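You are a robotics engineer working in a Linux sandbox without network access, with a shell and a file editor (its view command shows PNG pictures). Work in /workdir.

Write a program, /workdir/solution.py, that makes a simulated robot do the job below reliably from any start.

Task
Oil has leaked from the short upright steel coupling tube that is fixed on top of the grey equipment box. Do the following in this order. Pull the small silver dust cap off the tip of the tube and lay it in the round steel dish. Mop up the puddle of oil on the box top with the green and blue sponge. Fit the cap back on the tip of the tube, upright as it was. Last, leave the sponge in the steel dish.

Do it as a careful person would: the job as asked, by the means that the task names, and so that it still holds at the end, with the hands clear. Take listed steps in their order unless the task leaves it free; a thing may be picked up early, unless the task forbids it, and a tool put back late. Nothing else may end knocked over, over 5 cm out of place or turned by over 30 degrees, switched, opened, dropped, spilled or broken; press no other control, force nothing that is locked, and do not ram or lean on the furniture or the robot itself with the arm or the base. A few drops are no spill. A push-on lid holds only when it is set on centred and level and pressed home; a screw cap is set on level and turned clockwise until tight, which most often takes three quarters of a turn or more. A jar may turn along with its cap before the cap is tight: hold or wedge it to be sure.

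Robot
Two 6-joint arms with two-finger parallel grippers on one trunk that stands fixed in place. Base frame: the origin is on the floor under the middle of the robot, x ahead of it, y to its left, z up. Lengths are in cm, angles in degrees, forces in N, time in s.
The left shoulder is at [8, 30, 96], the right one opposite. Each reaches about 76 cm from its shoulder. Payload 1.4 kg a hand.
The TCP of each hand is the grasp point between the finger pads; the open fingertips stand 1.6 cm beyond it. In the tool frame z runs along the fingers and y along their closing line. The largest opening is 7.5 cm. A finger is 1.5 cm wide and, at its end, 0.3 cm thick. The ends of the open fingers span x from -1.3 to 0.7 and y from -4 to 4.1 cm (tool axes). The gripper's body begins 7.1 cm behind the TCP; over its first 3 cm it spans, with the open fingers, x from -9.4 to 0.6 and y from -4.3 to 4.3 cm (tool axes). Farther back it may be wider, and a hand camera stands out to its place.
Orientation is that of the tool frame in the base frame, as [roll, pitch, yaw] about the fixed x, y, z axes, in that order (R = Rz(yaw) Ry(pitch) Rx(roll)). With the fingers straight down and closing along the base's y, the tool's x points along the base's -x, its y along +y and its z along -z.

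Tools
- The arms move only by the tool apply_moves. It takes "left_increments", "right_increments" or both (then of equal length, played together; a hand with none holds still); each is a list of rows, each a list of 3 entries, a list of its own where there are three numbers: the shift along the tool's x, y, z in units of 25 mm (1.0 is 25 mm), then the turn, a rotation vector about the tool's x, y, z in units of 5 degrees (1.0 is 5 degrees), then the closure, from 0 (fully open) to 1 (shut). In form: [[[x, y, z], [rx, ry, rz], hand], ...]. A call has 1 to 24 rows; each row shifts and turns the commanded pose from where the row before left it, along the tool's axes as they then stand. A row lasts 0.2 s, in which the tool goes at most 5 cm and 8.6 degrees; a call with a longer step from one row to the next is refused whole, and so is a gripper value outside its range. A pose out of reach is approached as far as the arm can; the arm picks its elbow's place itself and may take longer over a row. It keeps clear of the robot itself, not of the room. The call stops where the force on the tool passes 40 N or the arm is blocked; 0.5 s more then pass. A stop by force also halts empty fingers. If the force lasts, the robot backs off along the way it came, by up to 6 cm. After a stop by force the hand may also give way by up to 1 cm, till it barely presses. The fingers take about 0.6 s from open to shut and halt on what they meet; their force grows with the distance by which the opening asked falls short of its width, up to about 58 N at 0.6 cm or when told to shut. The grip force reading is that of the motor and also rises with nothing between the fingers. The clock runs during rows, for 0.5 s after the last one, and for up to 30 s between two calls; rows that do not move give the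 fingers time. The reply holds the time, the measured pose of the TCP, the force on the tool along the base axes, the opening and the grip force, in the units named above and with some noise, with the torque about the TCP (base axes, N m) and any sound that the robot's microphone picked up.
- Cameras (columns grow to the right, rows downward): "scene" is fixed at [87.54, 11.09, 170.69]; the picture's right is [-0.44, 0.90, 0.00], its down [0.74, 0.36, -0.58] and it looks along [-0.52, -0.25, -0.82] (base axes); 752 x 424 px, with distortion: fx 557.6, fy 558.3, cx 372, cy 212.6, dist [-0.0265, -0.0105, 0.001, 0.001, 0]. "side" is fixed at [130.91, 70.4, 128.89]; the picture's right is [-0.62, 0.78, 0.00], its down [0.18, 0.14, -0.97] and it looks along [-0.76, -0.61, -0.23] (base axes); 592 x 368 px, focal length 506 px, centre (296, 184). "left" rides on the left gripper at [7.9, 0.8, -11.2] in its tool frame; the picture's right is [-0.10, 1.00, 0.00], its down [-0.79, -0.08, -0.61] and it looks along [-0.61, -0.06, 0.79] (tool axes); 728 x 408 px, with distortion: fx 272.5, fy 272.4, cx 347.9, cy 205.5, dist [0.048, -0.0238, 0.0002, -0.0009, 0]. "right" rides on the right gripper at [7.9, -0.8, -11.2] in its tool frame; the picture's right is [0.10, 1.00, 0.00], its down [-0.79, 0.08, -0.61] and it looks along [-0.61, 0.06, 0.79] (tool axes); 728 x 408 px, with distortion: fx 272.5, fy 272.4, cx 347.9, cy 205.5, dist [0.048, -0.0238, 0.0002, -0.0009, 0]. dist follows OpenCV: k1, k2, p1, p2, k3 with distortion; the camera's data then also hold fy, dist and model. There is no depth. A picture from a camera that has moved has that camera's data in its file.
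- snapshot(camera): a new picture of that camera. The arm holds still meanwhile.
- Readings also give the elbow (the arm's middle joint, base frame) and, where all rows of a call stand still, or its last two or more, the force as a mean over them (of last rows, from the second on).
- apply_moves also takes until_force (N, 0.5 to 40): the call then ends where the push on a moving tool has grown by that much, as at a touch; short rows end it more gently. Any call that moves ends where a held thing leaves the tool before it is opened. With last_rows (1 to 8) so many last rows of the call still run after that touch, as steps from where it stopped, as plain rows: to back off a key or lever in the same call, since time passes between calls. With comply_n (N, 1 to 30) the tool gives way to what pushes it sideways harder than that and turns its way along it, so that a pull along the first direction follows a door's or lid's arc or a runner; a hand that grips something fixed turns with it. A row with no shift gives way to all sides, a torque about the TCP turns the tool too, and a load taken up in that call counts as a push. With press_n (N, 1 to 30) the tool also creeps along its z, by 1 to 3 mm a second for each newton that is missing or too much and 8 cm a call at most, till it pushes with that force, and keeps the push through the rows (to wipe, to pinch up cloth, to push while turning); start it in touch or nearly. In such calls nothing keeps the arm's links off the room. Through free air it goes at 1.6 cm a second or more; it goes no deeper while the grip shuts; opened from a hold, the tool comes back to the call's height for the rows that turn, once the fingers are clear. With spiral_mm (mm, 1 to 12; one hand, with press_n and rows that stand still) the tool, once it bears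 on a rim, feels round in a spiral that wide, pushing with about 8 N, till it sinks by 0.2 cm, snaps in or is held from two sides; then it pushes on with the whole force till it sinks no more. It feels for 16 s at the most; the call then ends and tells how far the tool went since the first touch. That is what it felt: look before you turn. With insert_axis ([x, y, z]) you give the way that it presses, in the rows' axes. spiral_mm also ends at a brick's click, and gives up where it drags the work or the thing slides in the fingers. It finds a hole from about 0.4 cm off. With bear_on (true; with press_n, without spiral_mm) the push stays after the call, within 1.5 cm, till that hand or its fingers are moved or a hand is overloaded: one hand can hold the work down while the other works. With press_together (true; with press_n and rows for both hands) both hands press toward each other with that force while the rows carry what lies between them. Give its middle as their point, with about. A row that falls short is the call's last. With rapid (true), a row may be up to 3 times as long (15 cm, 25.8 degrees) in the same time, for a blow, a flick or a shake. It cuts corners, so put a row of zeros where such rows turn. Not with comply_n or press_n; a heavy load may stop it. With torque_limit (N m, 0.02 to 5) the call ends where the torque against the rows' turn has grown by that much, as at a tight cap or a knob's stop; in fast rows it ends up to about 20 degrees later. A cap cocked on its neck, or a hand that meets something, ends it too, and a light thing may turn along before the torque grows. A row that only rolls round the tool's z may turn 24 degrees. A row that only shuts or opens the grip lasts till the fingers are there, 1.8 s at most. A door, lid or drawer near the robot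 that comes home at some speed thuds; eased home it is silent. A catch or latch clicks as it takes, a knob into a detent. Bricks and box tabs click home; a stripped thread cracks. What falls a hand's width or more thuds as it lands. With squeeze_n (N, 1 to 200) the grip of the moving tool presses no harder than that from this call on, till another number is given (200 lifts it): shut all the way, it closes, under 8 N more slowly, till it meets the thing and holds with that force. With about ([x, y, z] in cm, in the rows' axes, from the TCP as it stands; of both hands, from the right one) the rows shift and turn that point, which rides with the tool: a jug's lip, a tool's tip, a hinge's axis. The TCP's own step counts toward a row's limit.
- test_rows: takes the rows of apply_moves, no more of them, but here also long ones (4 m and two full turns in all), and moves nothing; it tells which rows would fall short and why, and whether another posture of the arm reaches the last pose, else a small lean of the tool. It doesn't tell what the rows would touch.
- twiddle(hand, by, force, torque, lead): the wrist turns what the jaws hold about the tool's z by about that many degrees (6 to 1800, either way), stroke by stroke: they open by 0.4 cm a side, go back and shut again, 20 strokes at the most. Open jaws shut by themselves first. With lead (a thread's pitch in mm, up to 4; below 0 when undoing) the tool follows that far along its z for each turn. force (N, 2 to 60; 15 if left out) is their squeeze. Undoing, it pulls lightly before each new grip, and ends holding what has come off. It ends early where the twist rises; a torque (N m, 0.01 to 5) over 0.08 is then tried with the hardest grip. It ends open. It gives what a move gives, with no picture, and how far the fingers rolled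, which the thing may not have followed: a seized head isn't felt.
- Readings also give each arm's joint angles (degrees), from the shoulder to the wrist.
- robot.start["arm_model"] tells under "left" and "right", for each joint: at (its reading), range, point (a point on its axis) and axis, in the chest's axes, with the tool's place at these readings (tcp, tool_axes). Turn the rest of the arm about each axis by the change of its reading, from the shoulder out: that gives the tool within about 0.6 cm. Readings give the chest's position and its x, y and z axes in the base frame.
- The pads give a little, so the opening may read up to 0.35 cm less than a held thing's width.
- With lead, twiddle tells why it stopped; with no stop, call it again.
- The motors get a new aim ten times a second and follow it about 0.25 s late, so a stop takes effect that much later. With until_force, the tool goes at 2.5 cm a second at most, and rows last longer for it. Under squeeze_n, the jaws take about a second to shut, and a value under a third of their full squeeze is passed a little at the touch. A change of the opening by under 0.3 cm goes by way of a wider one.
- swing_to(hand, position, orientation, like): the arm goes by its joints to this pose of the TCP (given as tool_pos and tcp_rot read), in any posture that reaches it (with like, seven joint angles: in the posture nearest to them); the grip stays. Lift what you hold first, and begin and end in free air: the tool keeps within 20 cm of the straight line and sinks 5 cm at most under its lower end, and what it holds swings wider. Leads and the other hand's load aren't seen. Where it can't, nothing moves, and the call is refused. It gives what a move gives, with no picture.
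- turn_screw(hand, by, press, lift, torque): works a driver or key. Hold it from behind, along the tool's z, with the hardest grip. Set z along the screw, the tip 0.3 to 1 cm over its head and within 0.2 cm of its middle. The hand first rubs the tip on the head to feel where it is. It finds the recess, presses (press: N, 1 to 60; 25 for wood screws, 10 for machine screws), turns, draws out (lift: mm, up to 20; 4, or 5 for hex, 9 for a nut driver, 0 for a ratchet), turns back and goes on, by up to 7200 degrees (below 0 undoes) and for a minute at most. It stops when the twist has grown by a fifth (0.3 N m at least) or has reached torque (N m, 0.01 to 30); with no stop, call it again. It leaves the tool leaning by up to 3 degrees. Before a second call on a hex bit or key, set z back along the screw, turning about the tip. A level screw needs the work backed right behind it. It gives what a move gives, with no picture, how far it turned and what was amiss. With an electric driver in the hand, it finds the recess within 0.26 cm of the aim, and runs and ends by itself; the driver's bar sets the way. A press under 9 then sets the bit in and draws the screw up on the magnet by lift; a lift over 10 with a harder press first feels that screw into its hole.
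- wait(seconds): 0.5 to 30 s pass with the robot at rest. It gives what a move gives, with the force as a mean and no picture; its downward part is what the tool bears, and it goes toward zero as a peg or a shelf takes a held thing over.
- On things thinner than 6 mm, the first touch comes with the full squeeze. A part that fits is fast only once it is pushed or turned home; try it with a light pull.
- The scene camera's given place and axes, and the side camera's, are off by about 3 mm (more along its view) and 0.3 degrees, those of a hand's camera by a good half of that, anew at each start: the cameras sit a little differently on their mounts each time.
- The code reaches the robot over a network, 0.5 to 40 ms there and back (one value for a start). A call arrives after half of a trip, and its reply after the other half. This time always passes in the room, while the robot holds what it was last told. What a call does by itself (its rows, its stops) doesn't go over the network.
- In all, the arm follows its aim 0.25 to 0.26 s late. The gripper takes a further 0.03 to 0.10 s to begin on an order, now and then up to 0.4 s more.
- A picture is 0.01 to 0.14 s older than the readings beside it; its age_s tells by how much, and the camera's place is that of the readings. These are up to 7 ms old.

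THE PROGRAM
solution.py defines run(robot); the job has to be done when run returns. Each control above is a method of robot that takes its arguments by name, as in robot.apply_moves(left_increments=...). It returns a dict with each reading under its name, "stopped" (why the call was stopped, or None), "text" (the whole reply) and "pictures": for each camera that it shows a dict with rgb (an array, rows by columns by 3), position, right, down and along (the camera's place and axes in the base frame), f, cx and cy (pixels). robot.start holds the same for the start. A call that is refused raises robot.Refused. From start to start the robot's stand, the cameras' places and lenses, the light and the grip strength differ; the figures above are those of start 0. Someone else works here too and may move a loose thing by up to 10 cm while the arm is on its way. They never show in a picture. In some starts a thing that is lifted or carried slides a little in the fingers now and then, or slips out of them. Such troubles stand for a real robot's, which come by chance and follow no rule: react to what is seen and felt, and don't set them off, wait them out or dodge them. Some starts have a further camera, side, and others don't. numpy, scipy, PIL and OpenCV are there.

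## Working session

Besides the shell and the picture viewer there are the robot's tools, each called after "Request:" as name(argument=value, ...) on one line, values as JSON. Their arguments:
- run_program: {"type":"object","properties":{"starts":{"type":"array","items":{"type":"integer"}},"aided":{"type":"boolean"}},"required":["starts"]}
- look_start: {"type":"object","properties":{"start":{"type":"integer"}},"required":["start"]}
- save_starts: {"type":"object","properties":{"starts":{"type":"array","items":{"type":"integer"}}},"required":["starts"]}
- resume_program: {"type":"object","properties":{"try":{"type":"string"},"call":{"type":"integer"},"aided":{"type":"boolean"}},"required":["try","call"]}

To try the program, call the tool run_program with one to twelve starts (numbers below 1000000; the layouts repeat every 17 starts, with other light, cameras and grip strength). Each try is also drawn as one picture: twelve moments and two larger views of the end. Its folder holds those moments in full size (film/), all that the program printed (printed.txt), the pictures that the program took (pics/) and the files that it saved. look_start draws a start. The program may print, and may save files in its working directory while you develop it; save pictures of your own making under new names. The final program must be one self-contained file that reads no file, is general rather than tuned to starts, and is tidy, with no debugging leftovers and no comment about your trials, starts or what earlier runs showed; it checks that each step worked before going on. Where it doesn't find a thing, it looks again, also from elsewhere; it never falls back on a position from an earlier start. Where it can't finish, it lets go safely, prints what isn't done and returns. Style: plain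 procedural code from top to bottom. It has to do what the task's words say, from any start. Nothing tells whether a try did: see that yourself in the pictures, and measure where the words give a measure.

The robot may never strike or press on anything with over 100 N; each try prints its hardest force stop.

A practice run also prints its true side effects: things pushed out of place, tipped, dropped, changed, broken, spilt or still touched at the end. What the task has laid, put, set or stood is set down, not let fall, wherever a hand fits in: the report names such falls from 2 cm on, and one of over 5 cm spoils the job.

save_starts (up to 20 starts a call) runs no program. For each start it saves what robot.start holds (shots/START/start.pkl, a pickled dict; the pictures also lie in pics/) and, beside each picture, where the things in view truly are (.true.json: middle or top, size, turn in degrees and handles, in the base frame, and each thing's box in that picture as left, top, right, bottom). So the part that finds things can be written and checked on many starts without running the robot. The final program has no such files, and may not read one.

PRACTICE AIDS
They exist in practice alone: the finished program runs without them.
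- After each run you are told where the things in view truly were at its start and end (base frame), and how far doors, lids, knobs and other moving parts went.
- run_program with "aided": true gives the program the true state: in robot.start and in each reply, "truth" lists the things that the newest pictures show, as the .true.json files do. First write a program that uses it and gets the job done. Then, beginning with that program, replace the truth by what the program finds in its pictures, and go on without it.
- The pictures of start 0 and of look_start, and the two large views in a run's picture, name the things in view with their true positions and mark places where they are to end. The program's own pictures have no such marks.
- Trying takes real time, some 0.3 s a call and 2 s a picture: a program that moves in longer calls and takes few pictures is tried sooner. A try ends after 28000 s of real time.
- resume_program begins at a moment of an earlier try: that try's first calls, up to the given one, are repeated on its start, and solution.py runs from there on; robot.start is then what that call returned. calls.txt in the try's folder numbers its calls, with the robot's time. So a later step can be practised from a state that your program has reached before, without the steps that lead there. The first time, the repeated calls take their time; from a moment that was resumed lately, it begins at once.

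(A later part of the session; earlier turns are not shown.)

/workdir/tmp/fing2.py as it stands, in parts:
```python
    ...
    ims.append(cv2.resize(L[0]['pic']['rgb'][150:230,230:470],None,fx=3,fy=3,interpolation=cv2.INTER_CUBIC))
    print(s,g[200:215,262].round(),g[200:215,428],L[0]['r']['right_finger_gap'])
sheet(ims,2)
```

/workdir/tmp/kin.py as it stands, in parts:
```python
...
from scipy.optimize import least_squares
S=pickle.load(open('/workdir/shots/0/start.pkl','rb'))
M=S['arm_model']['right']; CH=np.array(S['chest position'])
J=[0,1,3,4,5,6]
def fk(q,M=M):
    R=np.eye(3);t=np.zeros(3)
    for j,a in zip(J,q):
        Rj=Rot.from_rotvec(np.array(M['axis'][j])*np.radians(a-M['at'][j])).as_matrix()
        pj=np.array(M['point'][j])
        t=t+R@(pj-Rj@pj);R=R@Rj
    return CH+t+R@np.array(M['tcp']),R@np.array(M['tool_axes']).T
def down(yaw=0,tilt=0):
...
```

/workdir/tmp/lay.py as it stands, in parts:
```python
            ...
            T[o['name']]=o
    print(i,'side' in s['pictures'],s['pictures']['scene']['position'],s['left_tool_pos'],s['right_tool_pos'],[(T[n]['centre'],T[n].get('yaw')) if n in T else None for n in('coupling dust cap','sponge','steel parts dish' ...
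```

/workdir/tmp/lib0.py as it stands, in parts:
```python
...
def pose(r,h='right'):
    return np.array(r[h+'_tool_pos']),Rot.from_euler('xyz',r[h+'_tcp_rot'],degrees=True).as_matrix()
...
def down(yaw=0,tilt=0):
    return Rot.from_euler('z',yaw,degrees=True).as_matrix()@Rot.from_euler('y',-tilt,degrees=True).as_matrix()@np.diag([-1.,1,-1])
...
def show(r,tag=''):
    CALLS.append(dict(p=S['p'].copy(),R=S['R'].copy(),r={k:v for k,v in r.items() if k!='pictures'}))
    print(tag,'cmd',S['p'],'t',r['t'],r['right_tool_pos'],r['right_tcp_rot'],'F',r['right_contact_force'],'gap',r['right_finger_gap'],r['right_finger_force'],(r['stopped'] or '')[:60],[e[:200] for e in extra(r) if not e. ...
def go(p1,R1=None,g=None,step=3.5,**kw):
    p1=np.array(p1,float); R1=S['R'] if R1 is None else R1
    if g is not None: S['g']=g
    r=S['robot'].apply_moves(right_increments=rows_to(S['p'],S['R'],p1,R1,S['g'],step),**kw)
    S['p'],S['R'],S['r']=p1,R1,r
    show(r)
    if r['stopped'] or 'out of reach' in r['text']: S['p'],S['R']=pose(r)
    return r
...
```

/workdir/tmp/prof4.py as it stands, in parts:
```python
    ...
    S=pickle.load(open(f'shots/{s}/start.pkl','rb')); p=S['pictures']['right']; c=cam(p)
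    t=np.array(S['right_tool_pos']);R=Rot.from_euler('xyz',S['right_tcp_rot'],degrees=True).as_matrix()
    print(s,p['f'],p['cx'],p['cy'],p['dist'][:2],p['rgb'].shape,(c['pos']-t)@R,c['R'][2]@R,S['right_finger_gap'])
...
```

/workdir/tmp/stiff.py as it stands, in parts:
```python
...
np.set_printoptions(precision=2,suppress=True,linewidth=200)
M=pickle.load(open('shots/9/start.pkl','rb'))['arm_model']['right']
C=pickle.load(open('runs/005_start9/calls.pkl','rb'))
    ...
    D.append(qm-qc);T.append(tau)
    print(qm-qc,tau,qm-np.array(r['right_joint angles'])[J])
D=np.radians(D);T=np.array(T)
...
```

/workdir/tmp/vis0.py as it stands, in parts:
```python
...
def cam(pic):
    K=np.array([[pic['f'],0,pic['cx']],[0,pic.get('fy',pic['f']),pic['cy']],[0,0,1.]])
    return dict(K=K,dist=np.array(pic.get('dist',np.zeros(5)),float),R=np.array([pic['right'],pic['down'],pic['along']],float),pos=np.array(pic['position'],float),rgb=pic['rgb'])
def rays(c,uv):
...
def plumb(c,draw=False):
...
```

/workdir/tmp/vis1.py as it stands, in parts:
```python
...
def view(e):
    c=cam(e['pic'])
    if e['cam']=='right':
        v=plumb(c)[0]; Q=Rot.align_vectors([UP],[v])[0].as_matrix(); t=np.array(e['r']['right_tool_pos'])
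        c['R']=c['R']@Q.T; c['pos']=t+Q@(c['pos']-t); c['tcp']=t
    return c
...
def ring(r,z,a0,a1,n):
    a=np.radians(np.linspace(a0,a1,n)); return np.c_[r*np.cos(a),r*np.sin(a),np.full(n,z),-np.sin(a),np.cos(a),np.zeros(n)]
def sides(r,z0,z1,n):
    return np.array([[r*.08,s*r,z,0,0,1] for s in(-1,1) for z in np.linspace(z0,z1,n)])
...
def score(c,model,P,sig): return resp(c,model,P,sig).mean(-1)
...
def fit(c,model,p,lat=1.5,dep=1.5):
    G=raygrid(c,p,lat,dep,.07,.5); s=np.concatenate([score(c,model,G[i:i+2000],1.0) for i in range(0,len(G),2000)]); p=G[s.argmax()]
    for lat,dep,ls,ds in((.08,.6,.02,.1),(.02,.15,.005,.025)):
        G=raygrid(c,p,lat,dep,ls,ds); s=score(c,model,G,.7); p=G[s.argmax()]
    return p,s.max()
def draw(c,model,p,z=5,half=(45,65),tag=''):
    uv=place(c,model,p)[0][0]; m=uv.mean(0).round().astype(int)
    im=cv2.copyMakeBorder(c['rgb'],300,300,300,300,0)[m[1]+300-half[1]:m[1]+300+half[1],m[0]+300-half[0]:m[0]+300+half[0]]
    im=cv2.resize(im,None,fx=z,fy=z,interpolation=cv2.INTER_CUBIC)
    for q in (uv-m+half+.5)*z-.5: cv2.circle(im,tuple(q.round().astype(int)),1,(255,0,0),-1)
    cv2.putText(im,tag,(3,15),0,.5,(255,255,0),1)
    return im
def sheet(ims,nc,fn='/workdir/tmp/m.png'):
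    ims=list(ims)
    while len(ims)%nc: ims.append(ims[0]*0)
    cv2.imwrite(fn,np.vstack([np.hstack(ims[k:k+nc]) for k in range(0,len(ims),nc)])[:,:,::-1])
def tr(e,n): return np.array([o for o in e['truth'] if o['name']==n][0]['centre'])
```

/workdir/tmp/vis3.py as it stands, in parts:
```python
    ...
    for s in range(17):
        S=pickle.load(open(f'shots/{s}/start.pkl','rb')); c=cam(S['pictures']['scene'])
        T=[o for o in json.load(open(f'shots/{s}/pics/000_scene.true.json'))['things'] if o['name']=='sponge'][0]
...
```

View /workdir/tmp/m.png

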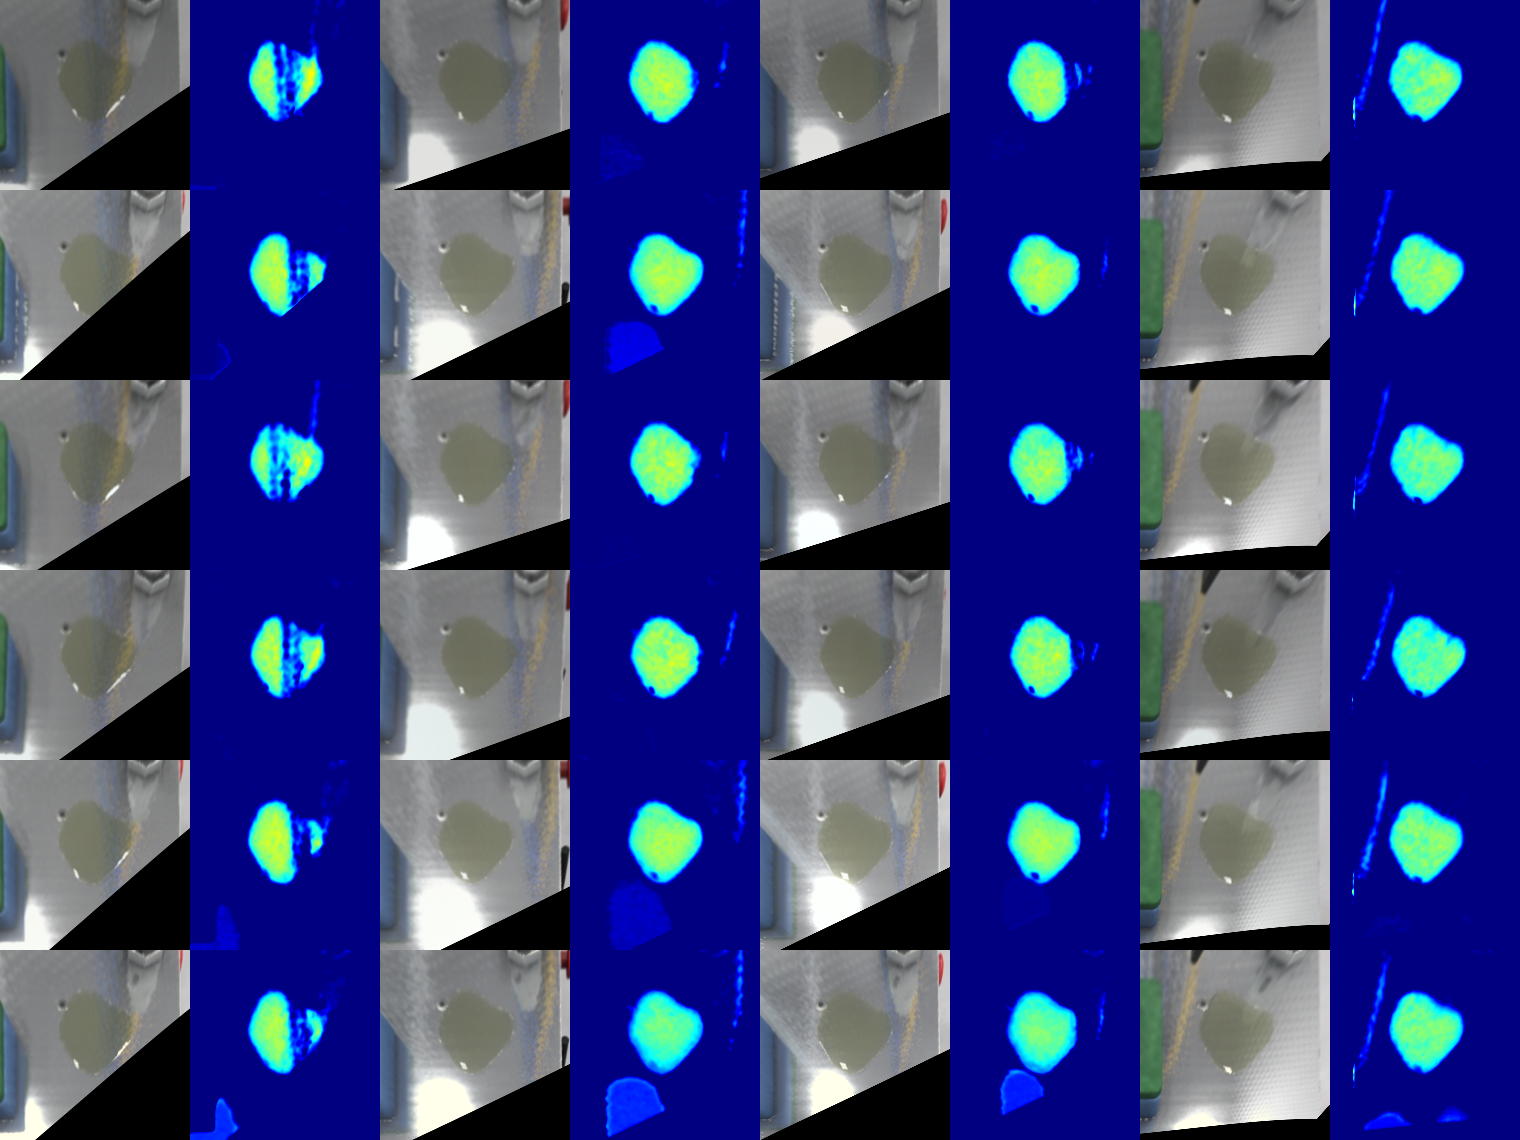

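```bash
cd /workdir; cat > tmp/prof5.py <<'E'
from vis1 import *
BODY=np.vstack([ring(1.45,3.39,-130,130,18),ring(1.47,2.66,-70,70,12),ring(1.57,1.51,-70,70,12),sides(1.70,1.8,2.3,4),sides(1.60,2.7,3.2,4)])
CAP=np.vstack([ring(.99,1.61,0,345,24),ring(1.12,.14,-70,70,12),sides(1.12,.3,1.4,8)])
FULL=np.vstack([BODY,CAP+[0,0,3.4,0,0,0]])
A=pickle.load(open('runs/003_start0/log.pkl','rb'));B=pickle.load(open('runs/004_start0/log.pkl','rb'))
ims=[]
for e in (A[2],A[3],B[0],B[1]):
    c=view(e); p,s=fit(c,FULL,np.array([60,-26.5,86.6])); print('full',p,s,'tcp',c['tcp']); 
    p2,s=fit(c,BODY,p,.3); print('  body',p2,s); p3,s=fit(c,CAP,p+[0,0,3.4],.3); print('  cap',p3,s)
D=[]
for e in (A[15],B[2],B[3],B[5],B[7],B[9],B[6],B[10]):
    c=view(e); p,s=fit(c,BODY,np.array([60,-26.5,86.6]),.8); D.append((c,p))
    k,s2=fit(c,CAP,tr(e,'coupling dust cap')-[0,0,.85],.6); print('body',p,round(s,2),'cap',k,round(s2,2),'in hand',k-c['tcp'],'true',tr(e,'coupling dust cap')-c['tcp'])
    ims.append(draw(c,np.vstack([BODY,CAP+np.r_[0,0,(k-p)[2],0,0,0]]),p,3,(65,80)))
for e in (A[16],A[17],A[19],A[20],A[21]):
    c=view(e); k,s2=fit(c,CAP,tr(e,'coupling dust cap')-[0,0,.85],1); print('cap',k,round(s2,2),k-c['tcp']); ims.append(draw(c,CAP,k,3,(65,80)))
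sheet(ims,4,'tmp/m1.png')
rs=np.arange(.3,1.2,.02);zs=np.arange(3.9,5.1,.02)
out=[]
for a0,a1 in((-70,70),(110,250),(0,345)):
    Mp=np.array([[np.mean([score(c,ring(r,z,a0,a1,20),p,.7)[0] for c,p in D[:2]]) for r in rs] for z in zs])
    out.append(cv2.resize(cv2.applyColorMap((Mp.clip(0,1)*255).astype('u1'),2)[::-1,:,::-1],None,fx=8,fy=8,interpolation=0))
    from scipy.ndimage import maximum_filter
    print(a0,[(round(rs[j],2),round(zs[i],2),round(Mp[i,j],2)) for i,j in np.argwhere((Mp==maximum_filter(Mp,7))&(Mp>.45))])
print([ (round(r,2),round(np.mean([score(c,sides(r,3.7,4.3,6),p,.7)[0] for c,p in D]),2)) for r in np.arange(.7,1,.02)])
sheet(out,3)
E
python tmp/prof5.py | sed 's/np.float64//g'
```

```text
full [ 59.96 -26.21  87.52] 0.6326993013101417 tcp [ 55.98 -26.33  98.42]
  body [ 59.88 -26.21  87.59] 0.5895766131305152
  cap [ 60.  -26.2  90.9] 0.6831037796663962
full [ 60.18 -26.34  87.26] 0.6077913138873011 tcp [ 60.   -26.39  96.3 ]
  body [ 60.19 -26.33  87.24] 0.6084687609231885
  cap [ 60.41 -26.32  90.51] 0.6212318345927679
full [ 60.27 -26.27  87.17] 0.5230090245475713 tcp [ 59.64 -26.56  92.29]
  body [ 60.21 -26.27  87.21] 0.6033371772811226
  cap [ 60.38 -26.26  90.64] 0.49520054637403665
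full [ 60.24 -26.25  87.2 ] 0.4695351282660675 tcp [ 59.71 -26.46  92.45]
  body [ 60.23 -26.25  87.19] 0.6038646263257585
  cap [ 60.81 -26.18  90.29] 0.3640514342923138
body [ 60.15 -26.28  87.39] 0.63 cap [ 60.13 -26.31  94.32] 0.35 in hand [-0.29  0.12 -1.87] true [-0.22 -0.07 -1.89]
body [ 60.17 -26.32  87.3 ] 0.65 cap [ 59.3  -26.63  94.56] 0.32 in hand [-0.45 -0.09 -1.24] true [ 0.25  0.04 -1.6 ]
body [ 60.27 -26.34  87.29] 0.65 cap [ 59.32 -26.66  93.23] 0.33 in hand [-0.36 -0.1  -1.25] true [ 0.32  0.06 -1.58]
body [ 60.23 -26.31  87.23] 0.65 cap [ 59.66 -26.61  93.14] 0.35 in hand [-0.26 -0.11 -1.34] true [ 0.28  0.   -1.58]
body [ 60.23 -26.29  87.25] 0.64 cap [ 58.92 -26.74  93.95] 0.31 in hand [-0.64 -0.23 -1.21] true [ 0.24  0.01 -1.56]
body [ 60.22 -26.08  87.21] 0.66 cap [ 59.73 -25.92  92.79] 0.31 in hand [ 0.11  0.06 -1.6 ] true [ 0.28 -0.22 -1.49]
body [ 60.22 -26.24  87.12] 0.64 cap [ 59.53 -26.58  92.31] 0.28 in hand [-0.47 -0.1  -1.22] true [ 0.3  -0.02 -1.43]
body [ 60.24 -26.06  87.09] 0.62 cap [ 59.83 -26.02  92.  ] 0.31 in hand [ 0.02 -0.11 -1.52] true [ 0.29 -0.19 -1.42]
cap [47.61  4.44 94.74] 0.3 [-0.77 -0.42 -1.56]
cap [48.39  5.28 86.35] 0.3 [-0.09  0.2  -4.52]
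cap [48.41  5.18 87.92] 0.37 [-0.04  0.14 -2.79]
cap [48.27  5.16 87.71] 0.49 [-0.2  -0.02 -8.08]
cap [48.67  5.24 88.63] 0.57 [  3.06   2.99 -11.03]
-70 [((0.9), (3.9), (0.58)), ((0.34), (4.16), (0.6)), ((0.4), (4.54), (0.71)), ((0.94), (4.56), (0.59)), ((0.76), (4.58), (0.84))]
110 [((0.42), (4.56), (0.83)), ((0.56), (4.64), (0.79)), ((0.76), (4.64), (0.61))]
0 [((0.56), (4.38), (0.56)), ((0.7), (4.5), (0.67)), ((0.92), (4.52), (0.53)), ((0.4), (4.54), (0.75)), ((0.78), (4.62), (0.71)), ((0.54), (4.66), (0.61))]
[((0.7), (-0.08)), ((0.72), (-0.06)), ((0.74), (-0.01)), ((0.76), (0.07)), ((0.78), (0.21)), ((0.8), (0.37)), ((0.82), (0.53)), ((0.84), (0.65)), ((0.86), (0.72)), ((0.88), (0.74)), ((0.9), (0.72)), ((0.92), (0.67)), ((0.94), (0.57)), ((0.96), (0.42)), ((0.98), (0.25)), ((1.0), (0.09))]
```

View /workdir/tmp/m1.png

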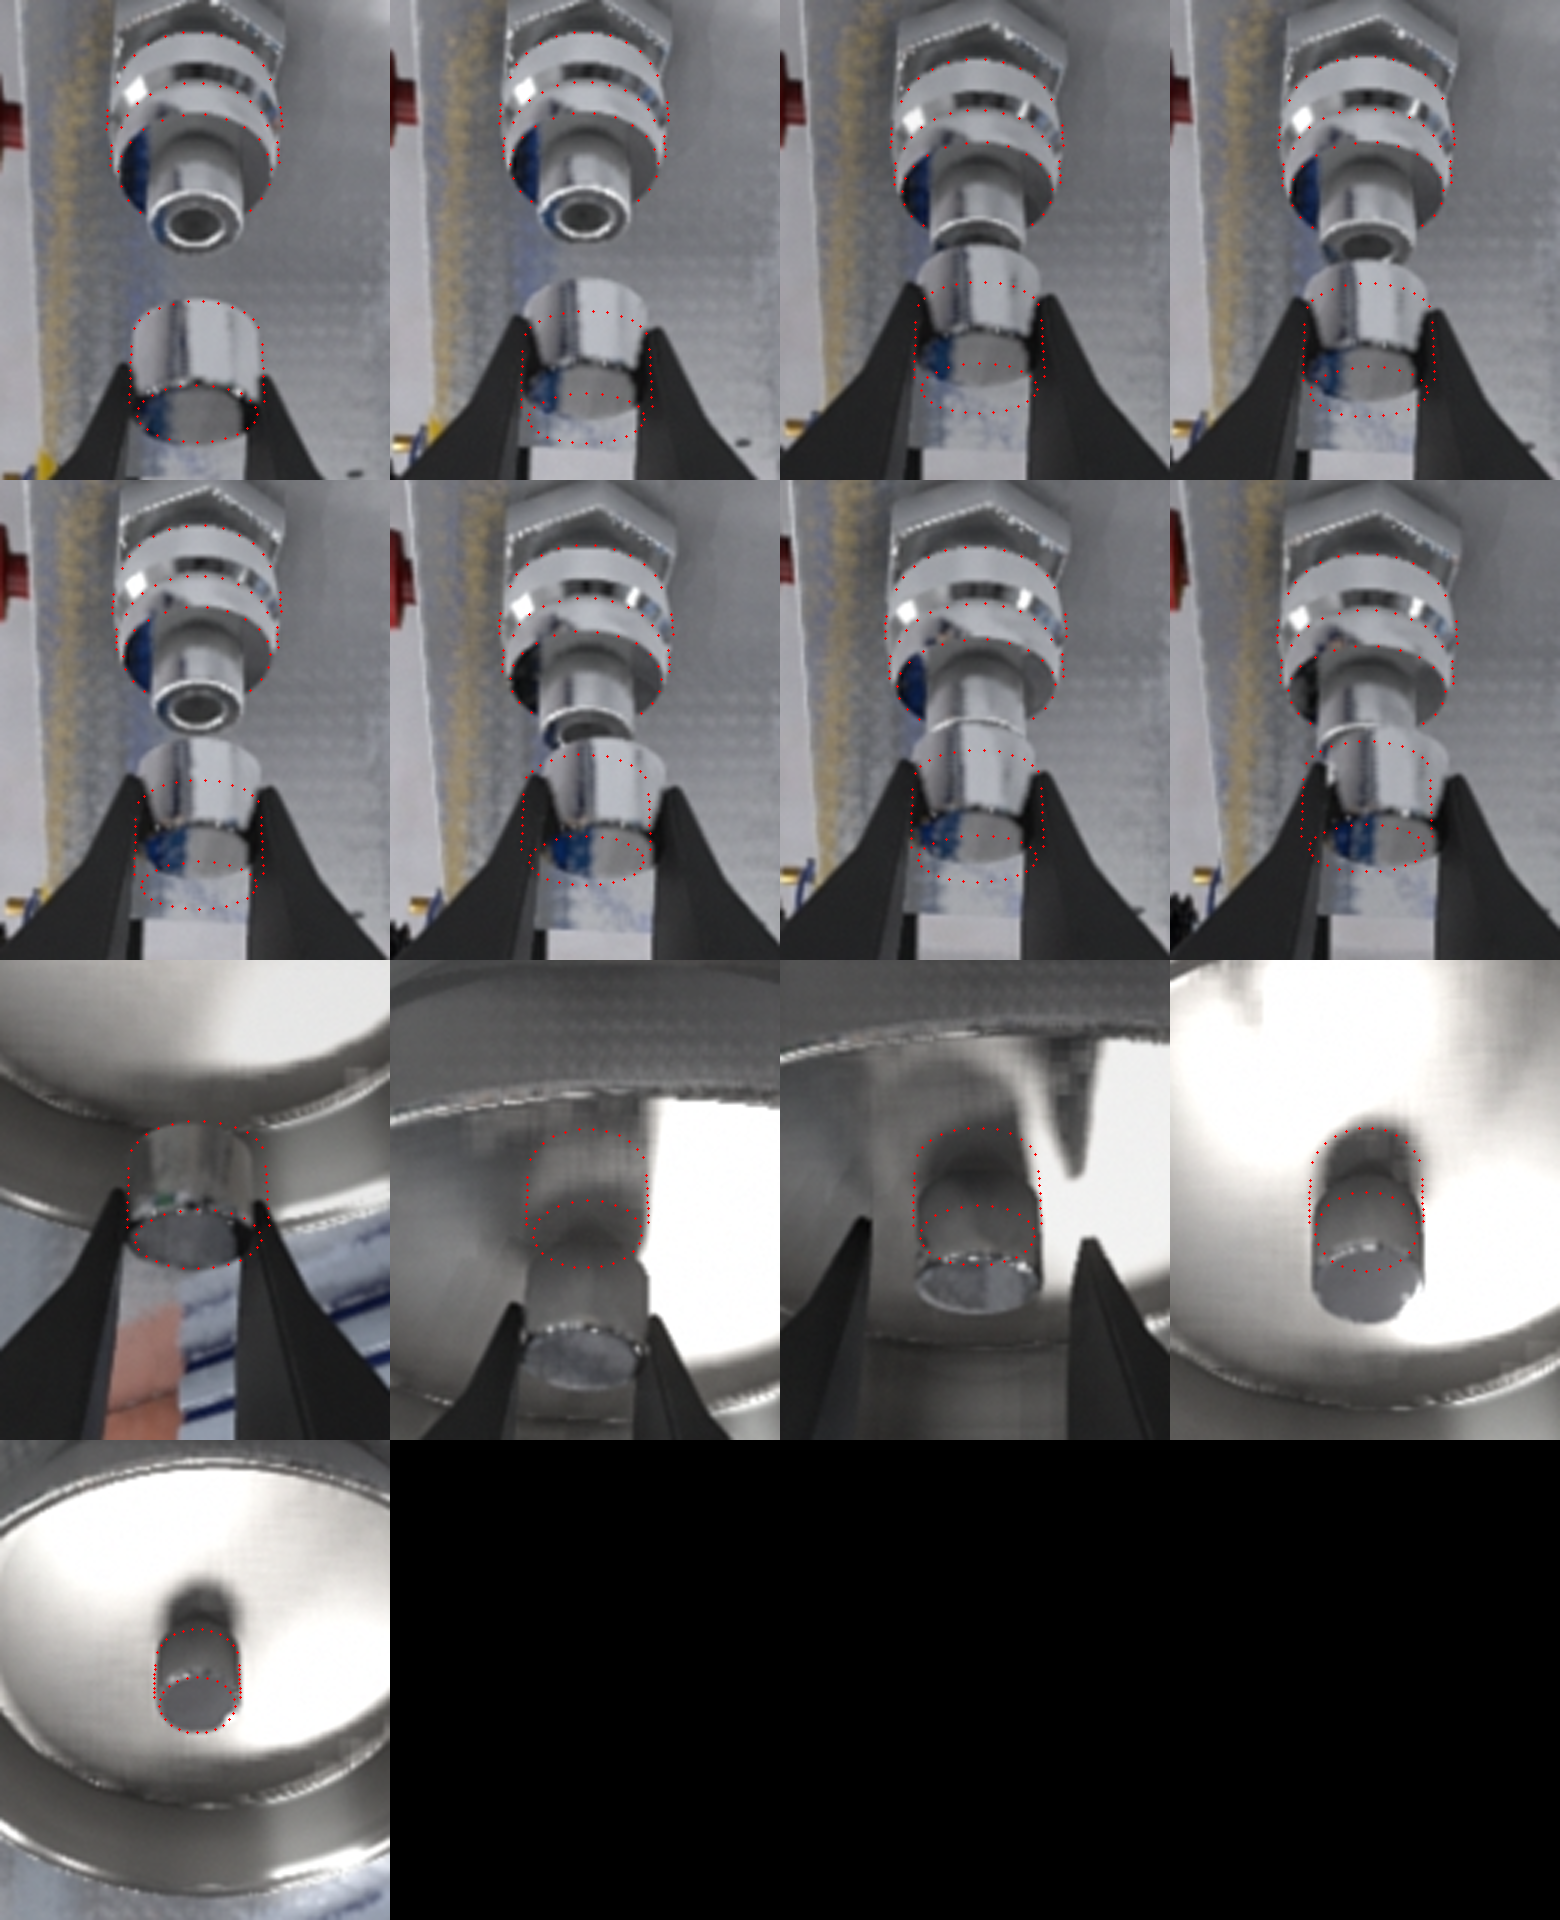

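```bash
cd /workdir; cat > tmp/prof6.py <<'E'
from vis1 import *
from scipy.ndimage import maximum_filter
BODY=np.vstack([ring(1.45,3.39,-130,130,18),ring(1.47,2.66,-70,70,12),ring(1.57,1.51,-70,70,12),sides(1.70,1.8,2.3,4),sides(1.60,2.7,3.2,4)])
A=pickle.load(open('runs/003_start0/log.pkl','rb'));B=pickle.load(open('runs/004_start0/log.pkl','rb'))
c=view(B[4]); p,s=fit(c,BODY,np.array([60,-26.5,86.6]),.8); kc=c['R']@(p+[0,0,3.45]-c['pos'])
D=[]
for i in (3,5,7,9):
    c=view(B[i]); D.append((c,c['pos']+kc@c['R']))
rs=np.arange(.7,1.4,.02);zs=np.arange(-.4,2.1,.02)
out=[]
for a0,a1 in((-60,60),(120,240),(0,345)):
    Mp=np.array([[np.mean([score(c,ring(r,z,a0,a1,20),p,.7)[0] for c,p in D]) for r in rs] for z in zs])
    out.append(cv2.resize(cv2.applyColorMap((Mp.clip(0,1)*255).astype('u1'),2)[::-1,:,::-1],(280,750),interpolation=0))
    print(a0,[(round(rs[j],2),round(zs[i],2),round(Mp[i,j],2)) for i,j in np.argwhere((Mp==maximum_filter(Mp,7))&(Mp>.3))])
M=np.vstack([ring(1.05,1.68,0,345,24),ring(1.12,0,-70,70,12),sides(1.12,.2,1.4,8)])
im=draw(*D[0][:1],M,D[0][1],10,(36,37)); out.append(cv2.resize(im,(750,750)))
cv2.imwrite('tmp/m.png',np.hstack(out)[:,:,::-1])
E
python tmp/prof6.py | sed 's/np.float64//g'
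```

```text
-60 [((0.7), (-0.18), (0.54)), ((1.12), (0.14), (0.64)), ((0.82), (1.54), (0.34)), ((0.7), (1.7), (0.43)), ((1.02), (1.72), (0.32))]
120 [((1.06), (0.7), (0.41)), ((0.92), (0.82), (0.41)), ((0.7), (0.96), (0.37)), ((0.9), (1.9), (0.51))]
0 [((1.12), (0.16), (0.36)), ((0.92), (1.86), (0.37))]
```

View /workdir/tmp/m.png

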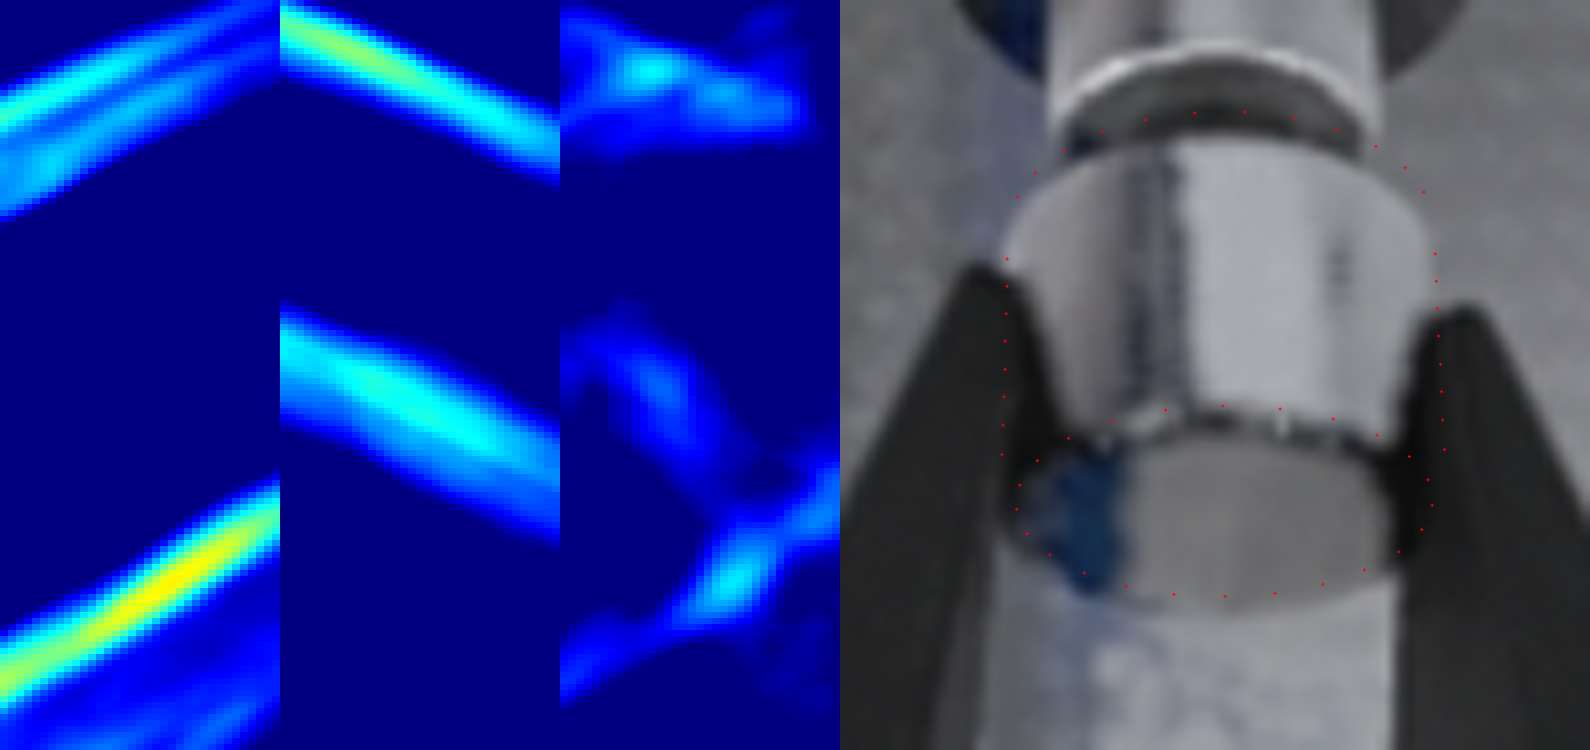

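```bash
cd /workdir; cat > tmp/main.py <<'E'
"""Pull the dust cap off the coupling, mop up the oil, refit the cap and leave the sponge in the dish.

The right arm does the work, guided by the camera on its hand. Lengths are in cm, forces in N.
"""
from types import SimpleNamespace

import cv2
import numpy as np
from numpy.linalg import norm
from scipy.optimize import least_squares
from scipy.spatial.transform import Rotation

UP = np.array([0.0, 0.0, 1.0])

# The arm. Its third joint is rigid.
JOINTS = [0, 1, 3, 4, 5, 6]
STIFFNESS = np.array([80.0, 80.0, 80.0, 10.0, 10.0, 10.0]) * 100  # N cm / rad
FRICTION = np.radians([0.2, 0.7, 0.55, 0.35, 0.35, 0.3])  # how far a joint trails its command
FULL_OPENING = 7.5
FINGERTIPS = np.array([[0.45, -3.8, 1.6], [0.45, 3.8, 1.6]])  # corners that the camera sees, tool frame
TILT = 30.0  # the fingers lean forward by this much, which gives the arm its reach
FAST, SLOW = 2.0, 0.4  # cm a row

# The things. Heights are taken from the box top.
CAP_WIDTH, CAP_SEAT, TUBE_TIP, TUBE_RADIUS = 2.2, 3.4, 4.6, 2.1
DISH_RADIUS, DISH_FLOOR, DISH_RIM = 7.5, 1.4, 4.3
SPONGE_LENGTH, SPONGE_WIDTH, SPONGE_HEIGHT = 9.0, 6.0, 3.2

arm = SimpleNamespace()
world = SimpleNamespace()


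class Failed(Exception):
    """A step cannot be finished."""


class Slipped(Exception):
    """The held thing has left the fingers."""


# ---------------------------------------------------------------- geometry

def turned(rotvec):
    return Rotation.from_rotvec(rotvec).as_matrix()


def rotvec(matrix):
    return Rotation.from_matrix(matrix).as_rotvec()


def heading(yaw):
    return np.array([np.cos(yaw), np.sin(yaw), 0.0])


def across(yaw):
    return heading(yaw + np.pi / 2)


def bearing(point):
    """The direction in which the arm's first joint sees a point."""
    x, y = point[:2] - arm.points[0][:2]
    return np.arctan2(y, x)


def facing(yaw, tilt=TILT):
    """Fingers down and leaning toward yaw, with a level closing line."""
    return turned(yaw * UP) @ turned([0, -np.radians(tilt), 0]) @ np.diag([-1.0, 1.0, -1.0])


def at_height(point, z):
    return np.array([point[0], point[1], z])


def apart(a, b):
    return norm(a[..., :2] - b[..., :2], axis=-1)


# ---------------------------------------------------------------- moving the arm

def forward(q):
    """Position, orientation and Jacobian of the TCP at these joint angles."""
    turn, shift, axes, points = np.eye(3), np.zeros(3), [], []
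    for axis, point, step in zip(arm.axes, arm.points, turned(arm.axes * (q - arm.home)[:, None])):
        axes.append(turn @ axis)
        points.append(turn @ point + shift)
        shift, turn = shift + turn @ (point - step @ point), turn @ step
    tcp = turn @ arm.home_tcp + shift
    return tcp, turn @ arm.home_turn, np.vstack([np.cross(axes, tcp - points).T, np.transpose(axes)])


def inverse(position, turn, q):
    """The joint angles near q that give this pose, or None."""
    for _ in range(30):
        tcp, now, jacobian = forward(q)
        miss = np.r_[position - tcp, rotvec(turn @ now.T)]
        if norm(miss) < 1e-4:
            return q
        q = q + np.clip(np.linalg.lstsq(jacobian, miss, rcond=None)[0], -0.3, 0.3)
    return None


def reachable(position, turn):
    q = inverse(position, turn @ arm.skew.T, arm.home)
    return q is not None and (q > arm.range[:, 0] + 0.05).all() and (q < arm.range[:, 1] - 0.05).all()


def take_readings(reply):
    arm.tcp = np.array(reply["right_tool_pos"], float)
    arm.turn = Rotation.from_euler("xyz", reply["right_tcp_rot"], degrees=True).as_matrix()
    arm.gap = reply["right_finger_gap"]
    arm.joints = inverse(arm.tcp, arm.turn, np.radians(reply["right_joint angles"])[JOINTS])
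    arm.text = reply["text"]


def start_arm(robot):
    model = robot.start["arm_model"]["right"]
    chest, chest_axes = np.array(robot.start["chest position"]), np.array(robot.start["chest axes"])
    axes = np.array(model["axis"])[JOINTS] @ chest_axes
    arm.robot = robot
    arm.axes = axes / norm(axes, axis=1, keepdims=True)
    arm.points = chest + np.array(model["point"])[JOINTS] @ chest_axes
    arm.home, arm.range = np.radians(model["at"])[JOINTS], np.radians(model["range"])[JOINTS]
    arm.home_tcp = chest + np.array(model["tcp"]) @ chest_axes
    arm.home_turn = turned(rotvec((np.array(model["tool_axes"]) @ chest_axes).T))
    arm.skew = np.eye(3)  # from the tool's orientation as read to the true one
    arm.camera_shift = np.zeros(3)  # from the camera's place as given to the true one, tool frame
    arm.closure, arm.holding = 0.0, None
    take_readings(robot.start)
    arm.command = arm.joints
    arm.bias, arm.friction, arm.last_way = np.zeros(6), FRICTION.copy(), np.zeros(6)


def send(commands):
    """Play joint commands as rows. Tells whether all of them ran."""
    rows, (position, turn, _), q = [], forward(arm.command), arm.command
    for command in commands:
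        parts = int(np.degrees(abs(command - q).max()) / 3.5) + 1
        for part in np.linspace(q, command, parts + 1)[1:]:
            new_position, new_turn, _ = forward(part)
            shift, swing = turn.T @ (new_position - position), np.degrees(rotvec(turn.T @ new_turn))
            rows.append([list(shift / 2.5), list(swing / 5), arm.closure])
            position, turn = new_position, new_turn
        q = command
    arm.command, complete = q, True
    for first in range(0, len(rows), 24):
        reply = arm.robot.apply_moves(right_increments=rows[first:first + 24])
        take_readings(reply)
        if reply["stopped"] or "out of reach" in reply["text"]:
            arm.command, arm.last_way, complete = arm.joints, np.zeros(6), False
            break
    if arm.holding and arm.gap < arm.holding * 0.7:
        arm.holding = None
        raise Slipped()
    return complete


def move(goal, turn, speed=FAST, push=0.0, free=True):
    """Go straight to a pose and end pushing down with that force (up, below zero).

    Each joint is commanded ahead by its friction and by what the push bends it. Moves
    through free air teach the friction.
    """
    start, swing = arm.tcp, rotvec(arm.turn.T @ turn @ arm.skew.T)
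    count = int(1.5 * max(norm(goal - start) / speed, np.degrees(norm(swing)) / 4, abs(push) / 4)) + 2
    strain = arm.command - arm.joints - arm.bias
    strain -= np.clip(strain, -arm.friction, arm.friction)
    q, way, commands = arm.joints, np.zeros(6), []
    for share in 0.5 - 0.5 * np.cos(np.pi * np.arange(1, count + 1) / count):
        before, q = q, inverse(start + share * (goal - start), arm.turn @ turned(share * swing), q)
        if q is None or (q < arm.range[:, 0]).any() or (q > arm.range[:, 1]).any():
            raise Failed("a place is out of reach")
        way = np.where(abs(q - before) > np.radians(0.02), np.sign(q - before), way)
        bend = -push * forward(q)[2][2] / STIFFNESS
        commands.append(q + arm.bias + way * arm.friction + share * bend + (1 - share) * strain)
    origin = arm.joints
    complete = send(commands + commands[-1:])
    if complete and free:
        learn_friction(np.where((arm.joints - origin) * way > np.radians(0.05), way, 0))
    return complete


def learn_friction(way):
    surprise = abs(way) * (arm.command - arm.joints - arm.bias - way * arm.friction)
    surprise = np.clip(surprise, -2 * FRICTION, 2 * FRICTION)
    reversed_ = way * arm.last_way < 0
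    friction = np.clip(arm.friction + 0.4 * reversed_ * way * surprise, 0.3 * FRICTION, 2 * FRICTION)
    arm.bias = arm.bias + surprise - way * (friction - arm.friction)
    arm.friction, arm.last_way = friction, np.where(way == 0, arm.last_way, way)


def go(goal, turn, speed=FAST, within=0.5):
    """Move through free air, and correct till the TCP is that near."""
    for _ in range(5):
        if not move(goal, turn, speed):
            raise Failed("the arm was stopped on its way")
        if norm(arm.tcp - goal) < within:
            return
        speed = SLOW


def relax():
    """Take all strain off the joints."""
    send(np.linspace(arm.command, arm.joints + arm.bias, 4)[1:])


def rise(z, speed=FAST):
    if arm.tcp[2] < z - 0.3:
        move(at_height(arm.tcp, z), arm.turn @ arm.skew, speed, free=False)


def set_fingers(opening, squeeze=40):
    arm.closure, arm.holding = float(1 - opening / FULL_OPENING), None
    still = [[0, 0, 0], [0, 0, 0], arm.closure]
    take_readings(arm.robot.apply_moves(right_increments=[still] * 3, squeeze_n=squeeze))


def grasp(width, squeeze, tolerance):
    """Shut the fingers. Tells whether they hold something of that width."""
    relax()
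    set_fingers(0, squeeze)
    if abs(arm.gap - width) < tolerance:
        arm.holding = width
    return arm.holding is not None


def set_down(goal, turn, opening):
    """Lower the held thing till it rests on something, and let it go."""
    for depth in (0.4, 1.0, 1.6, 2.2):
        move(goal - depth * UP, turn, SLOW, free=False)
        if arm.tcp[2] > goal[2] - depth + 0.25:
            relax()
            place = arm.tcp
            set_fingers(opening)
            return place
    raise Failed("there is nothing to set the thing on")


def park_left_arm(robot):
    """Lift the idle hand and move it outward, clear of the working one."""
    position = np.array(robot.start["left_tool_pos"])
    turn = Rotation.from_euler("xyz", robot.start["left_tcp_rot"], degrees=True).as_matrix()
    shoulder = arm.points[1] * [1, -1, 1]
    for shift in ([0, 0, max(shoulder[2] + 5 - position[2], 0)], [0, max(shoulder[1] + 14 - position[1], 0), 0]):
        count = int(norm(shift) / FAST) + 1
        robot.apply_moves(left_increments=[[list(turn.T @ shift / count / 2.5), [0, 0, 0], 0]] * count)


# ---------------------------------------------------------------- cameras

def make_view(picture):
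    return SimpleNamespace(
        rgb=picture["rgb"], position=np.array(picture["position"], float), edges={},
        axes=np.array([picture["right"], picture["down"], picture["along"]], float),
        lens=np.array([[picture["f"], 0, picture["cx"]], [0, picture.get("fy", picture["f"]), picture["cy"]], [0, 0, 1]]),
        dist=np.array(picture.get("dist", np.zeros(5)), float))


def rays(view, pixels):
    flat = cv2.undistortPoints(np.asarray(pixels, float).reshape(-1, 1, 2), view.lens, view.dist).reshape(-1, 2)
    along = np.c_[flat, np.ones(len(flat))] @ view.axes
    return along / norm(along, axis=1, keepdims=True)


def project(view, points):
    local = (points - view.position) @ view.axes.T
    depth = np.maximum(local[..., 2], 0.1)
    x, y = local[..., 0] / depth, local[..., 1] / depth
    k1, k2, p1, p2, k3 = view.dist
    r2 = np.minimum(x * x + y * y, 3)
    scale = 1 + r2 * (k1 + r2 * (k2 + r2 * k3))
    u = x * scale + 2 * p1 * x * y + p2 * (r2 + 2 * x * x)
    v = y * scale + 2 * p2 * x * y + p1 * (r2 + 2 * y * y)
    return np.stack([u * view.lens[0, 0] + view.lens[0, 2], v * view.lens[1, 1] + view.lens[1, 2]], -1)


def true_vertical(view):
    """The direction in which the room's upright edges meet, or None where too few show."""
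    grey = cv2.cvtColor(view.rgb, cv2.COLOR_RGB2GRAY)
    lines = cv2.createLineSegmentDetector().detect(grey)[0].reshape(-1, 4)
    length = norm(lines[:, :2] - lines[:, 2:], axis=1)
    u, v = np.clip((lines[:, :2] + lines[:, 2:]) / 2, 0, np.array(grey.shape[::-1]) - 1).astype(int).T
    on_gripper = (abs(u - view.lens[0, 2]) < 215) & (v > 150) & (cv2.erode(grey, np.ones((5, 5)))[v, u] < 60)
    keep = (length > 18) & ~on_gripper
    lines, length = lines[keep], length[keep]
    normals = np.cross(rays(view, lines[:, :2]), rays(view, lines[:, 2:]))
    normals /= norm(normals, axis=1, keepdims=True)
    spread = np.radians(0.15 + 12 / length)
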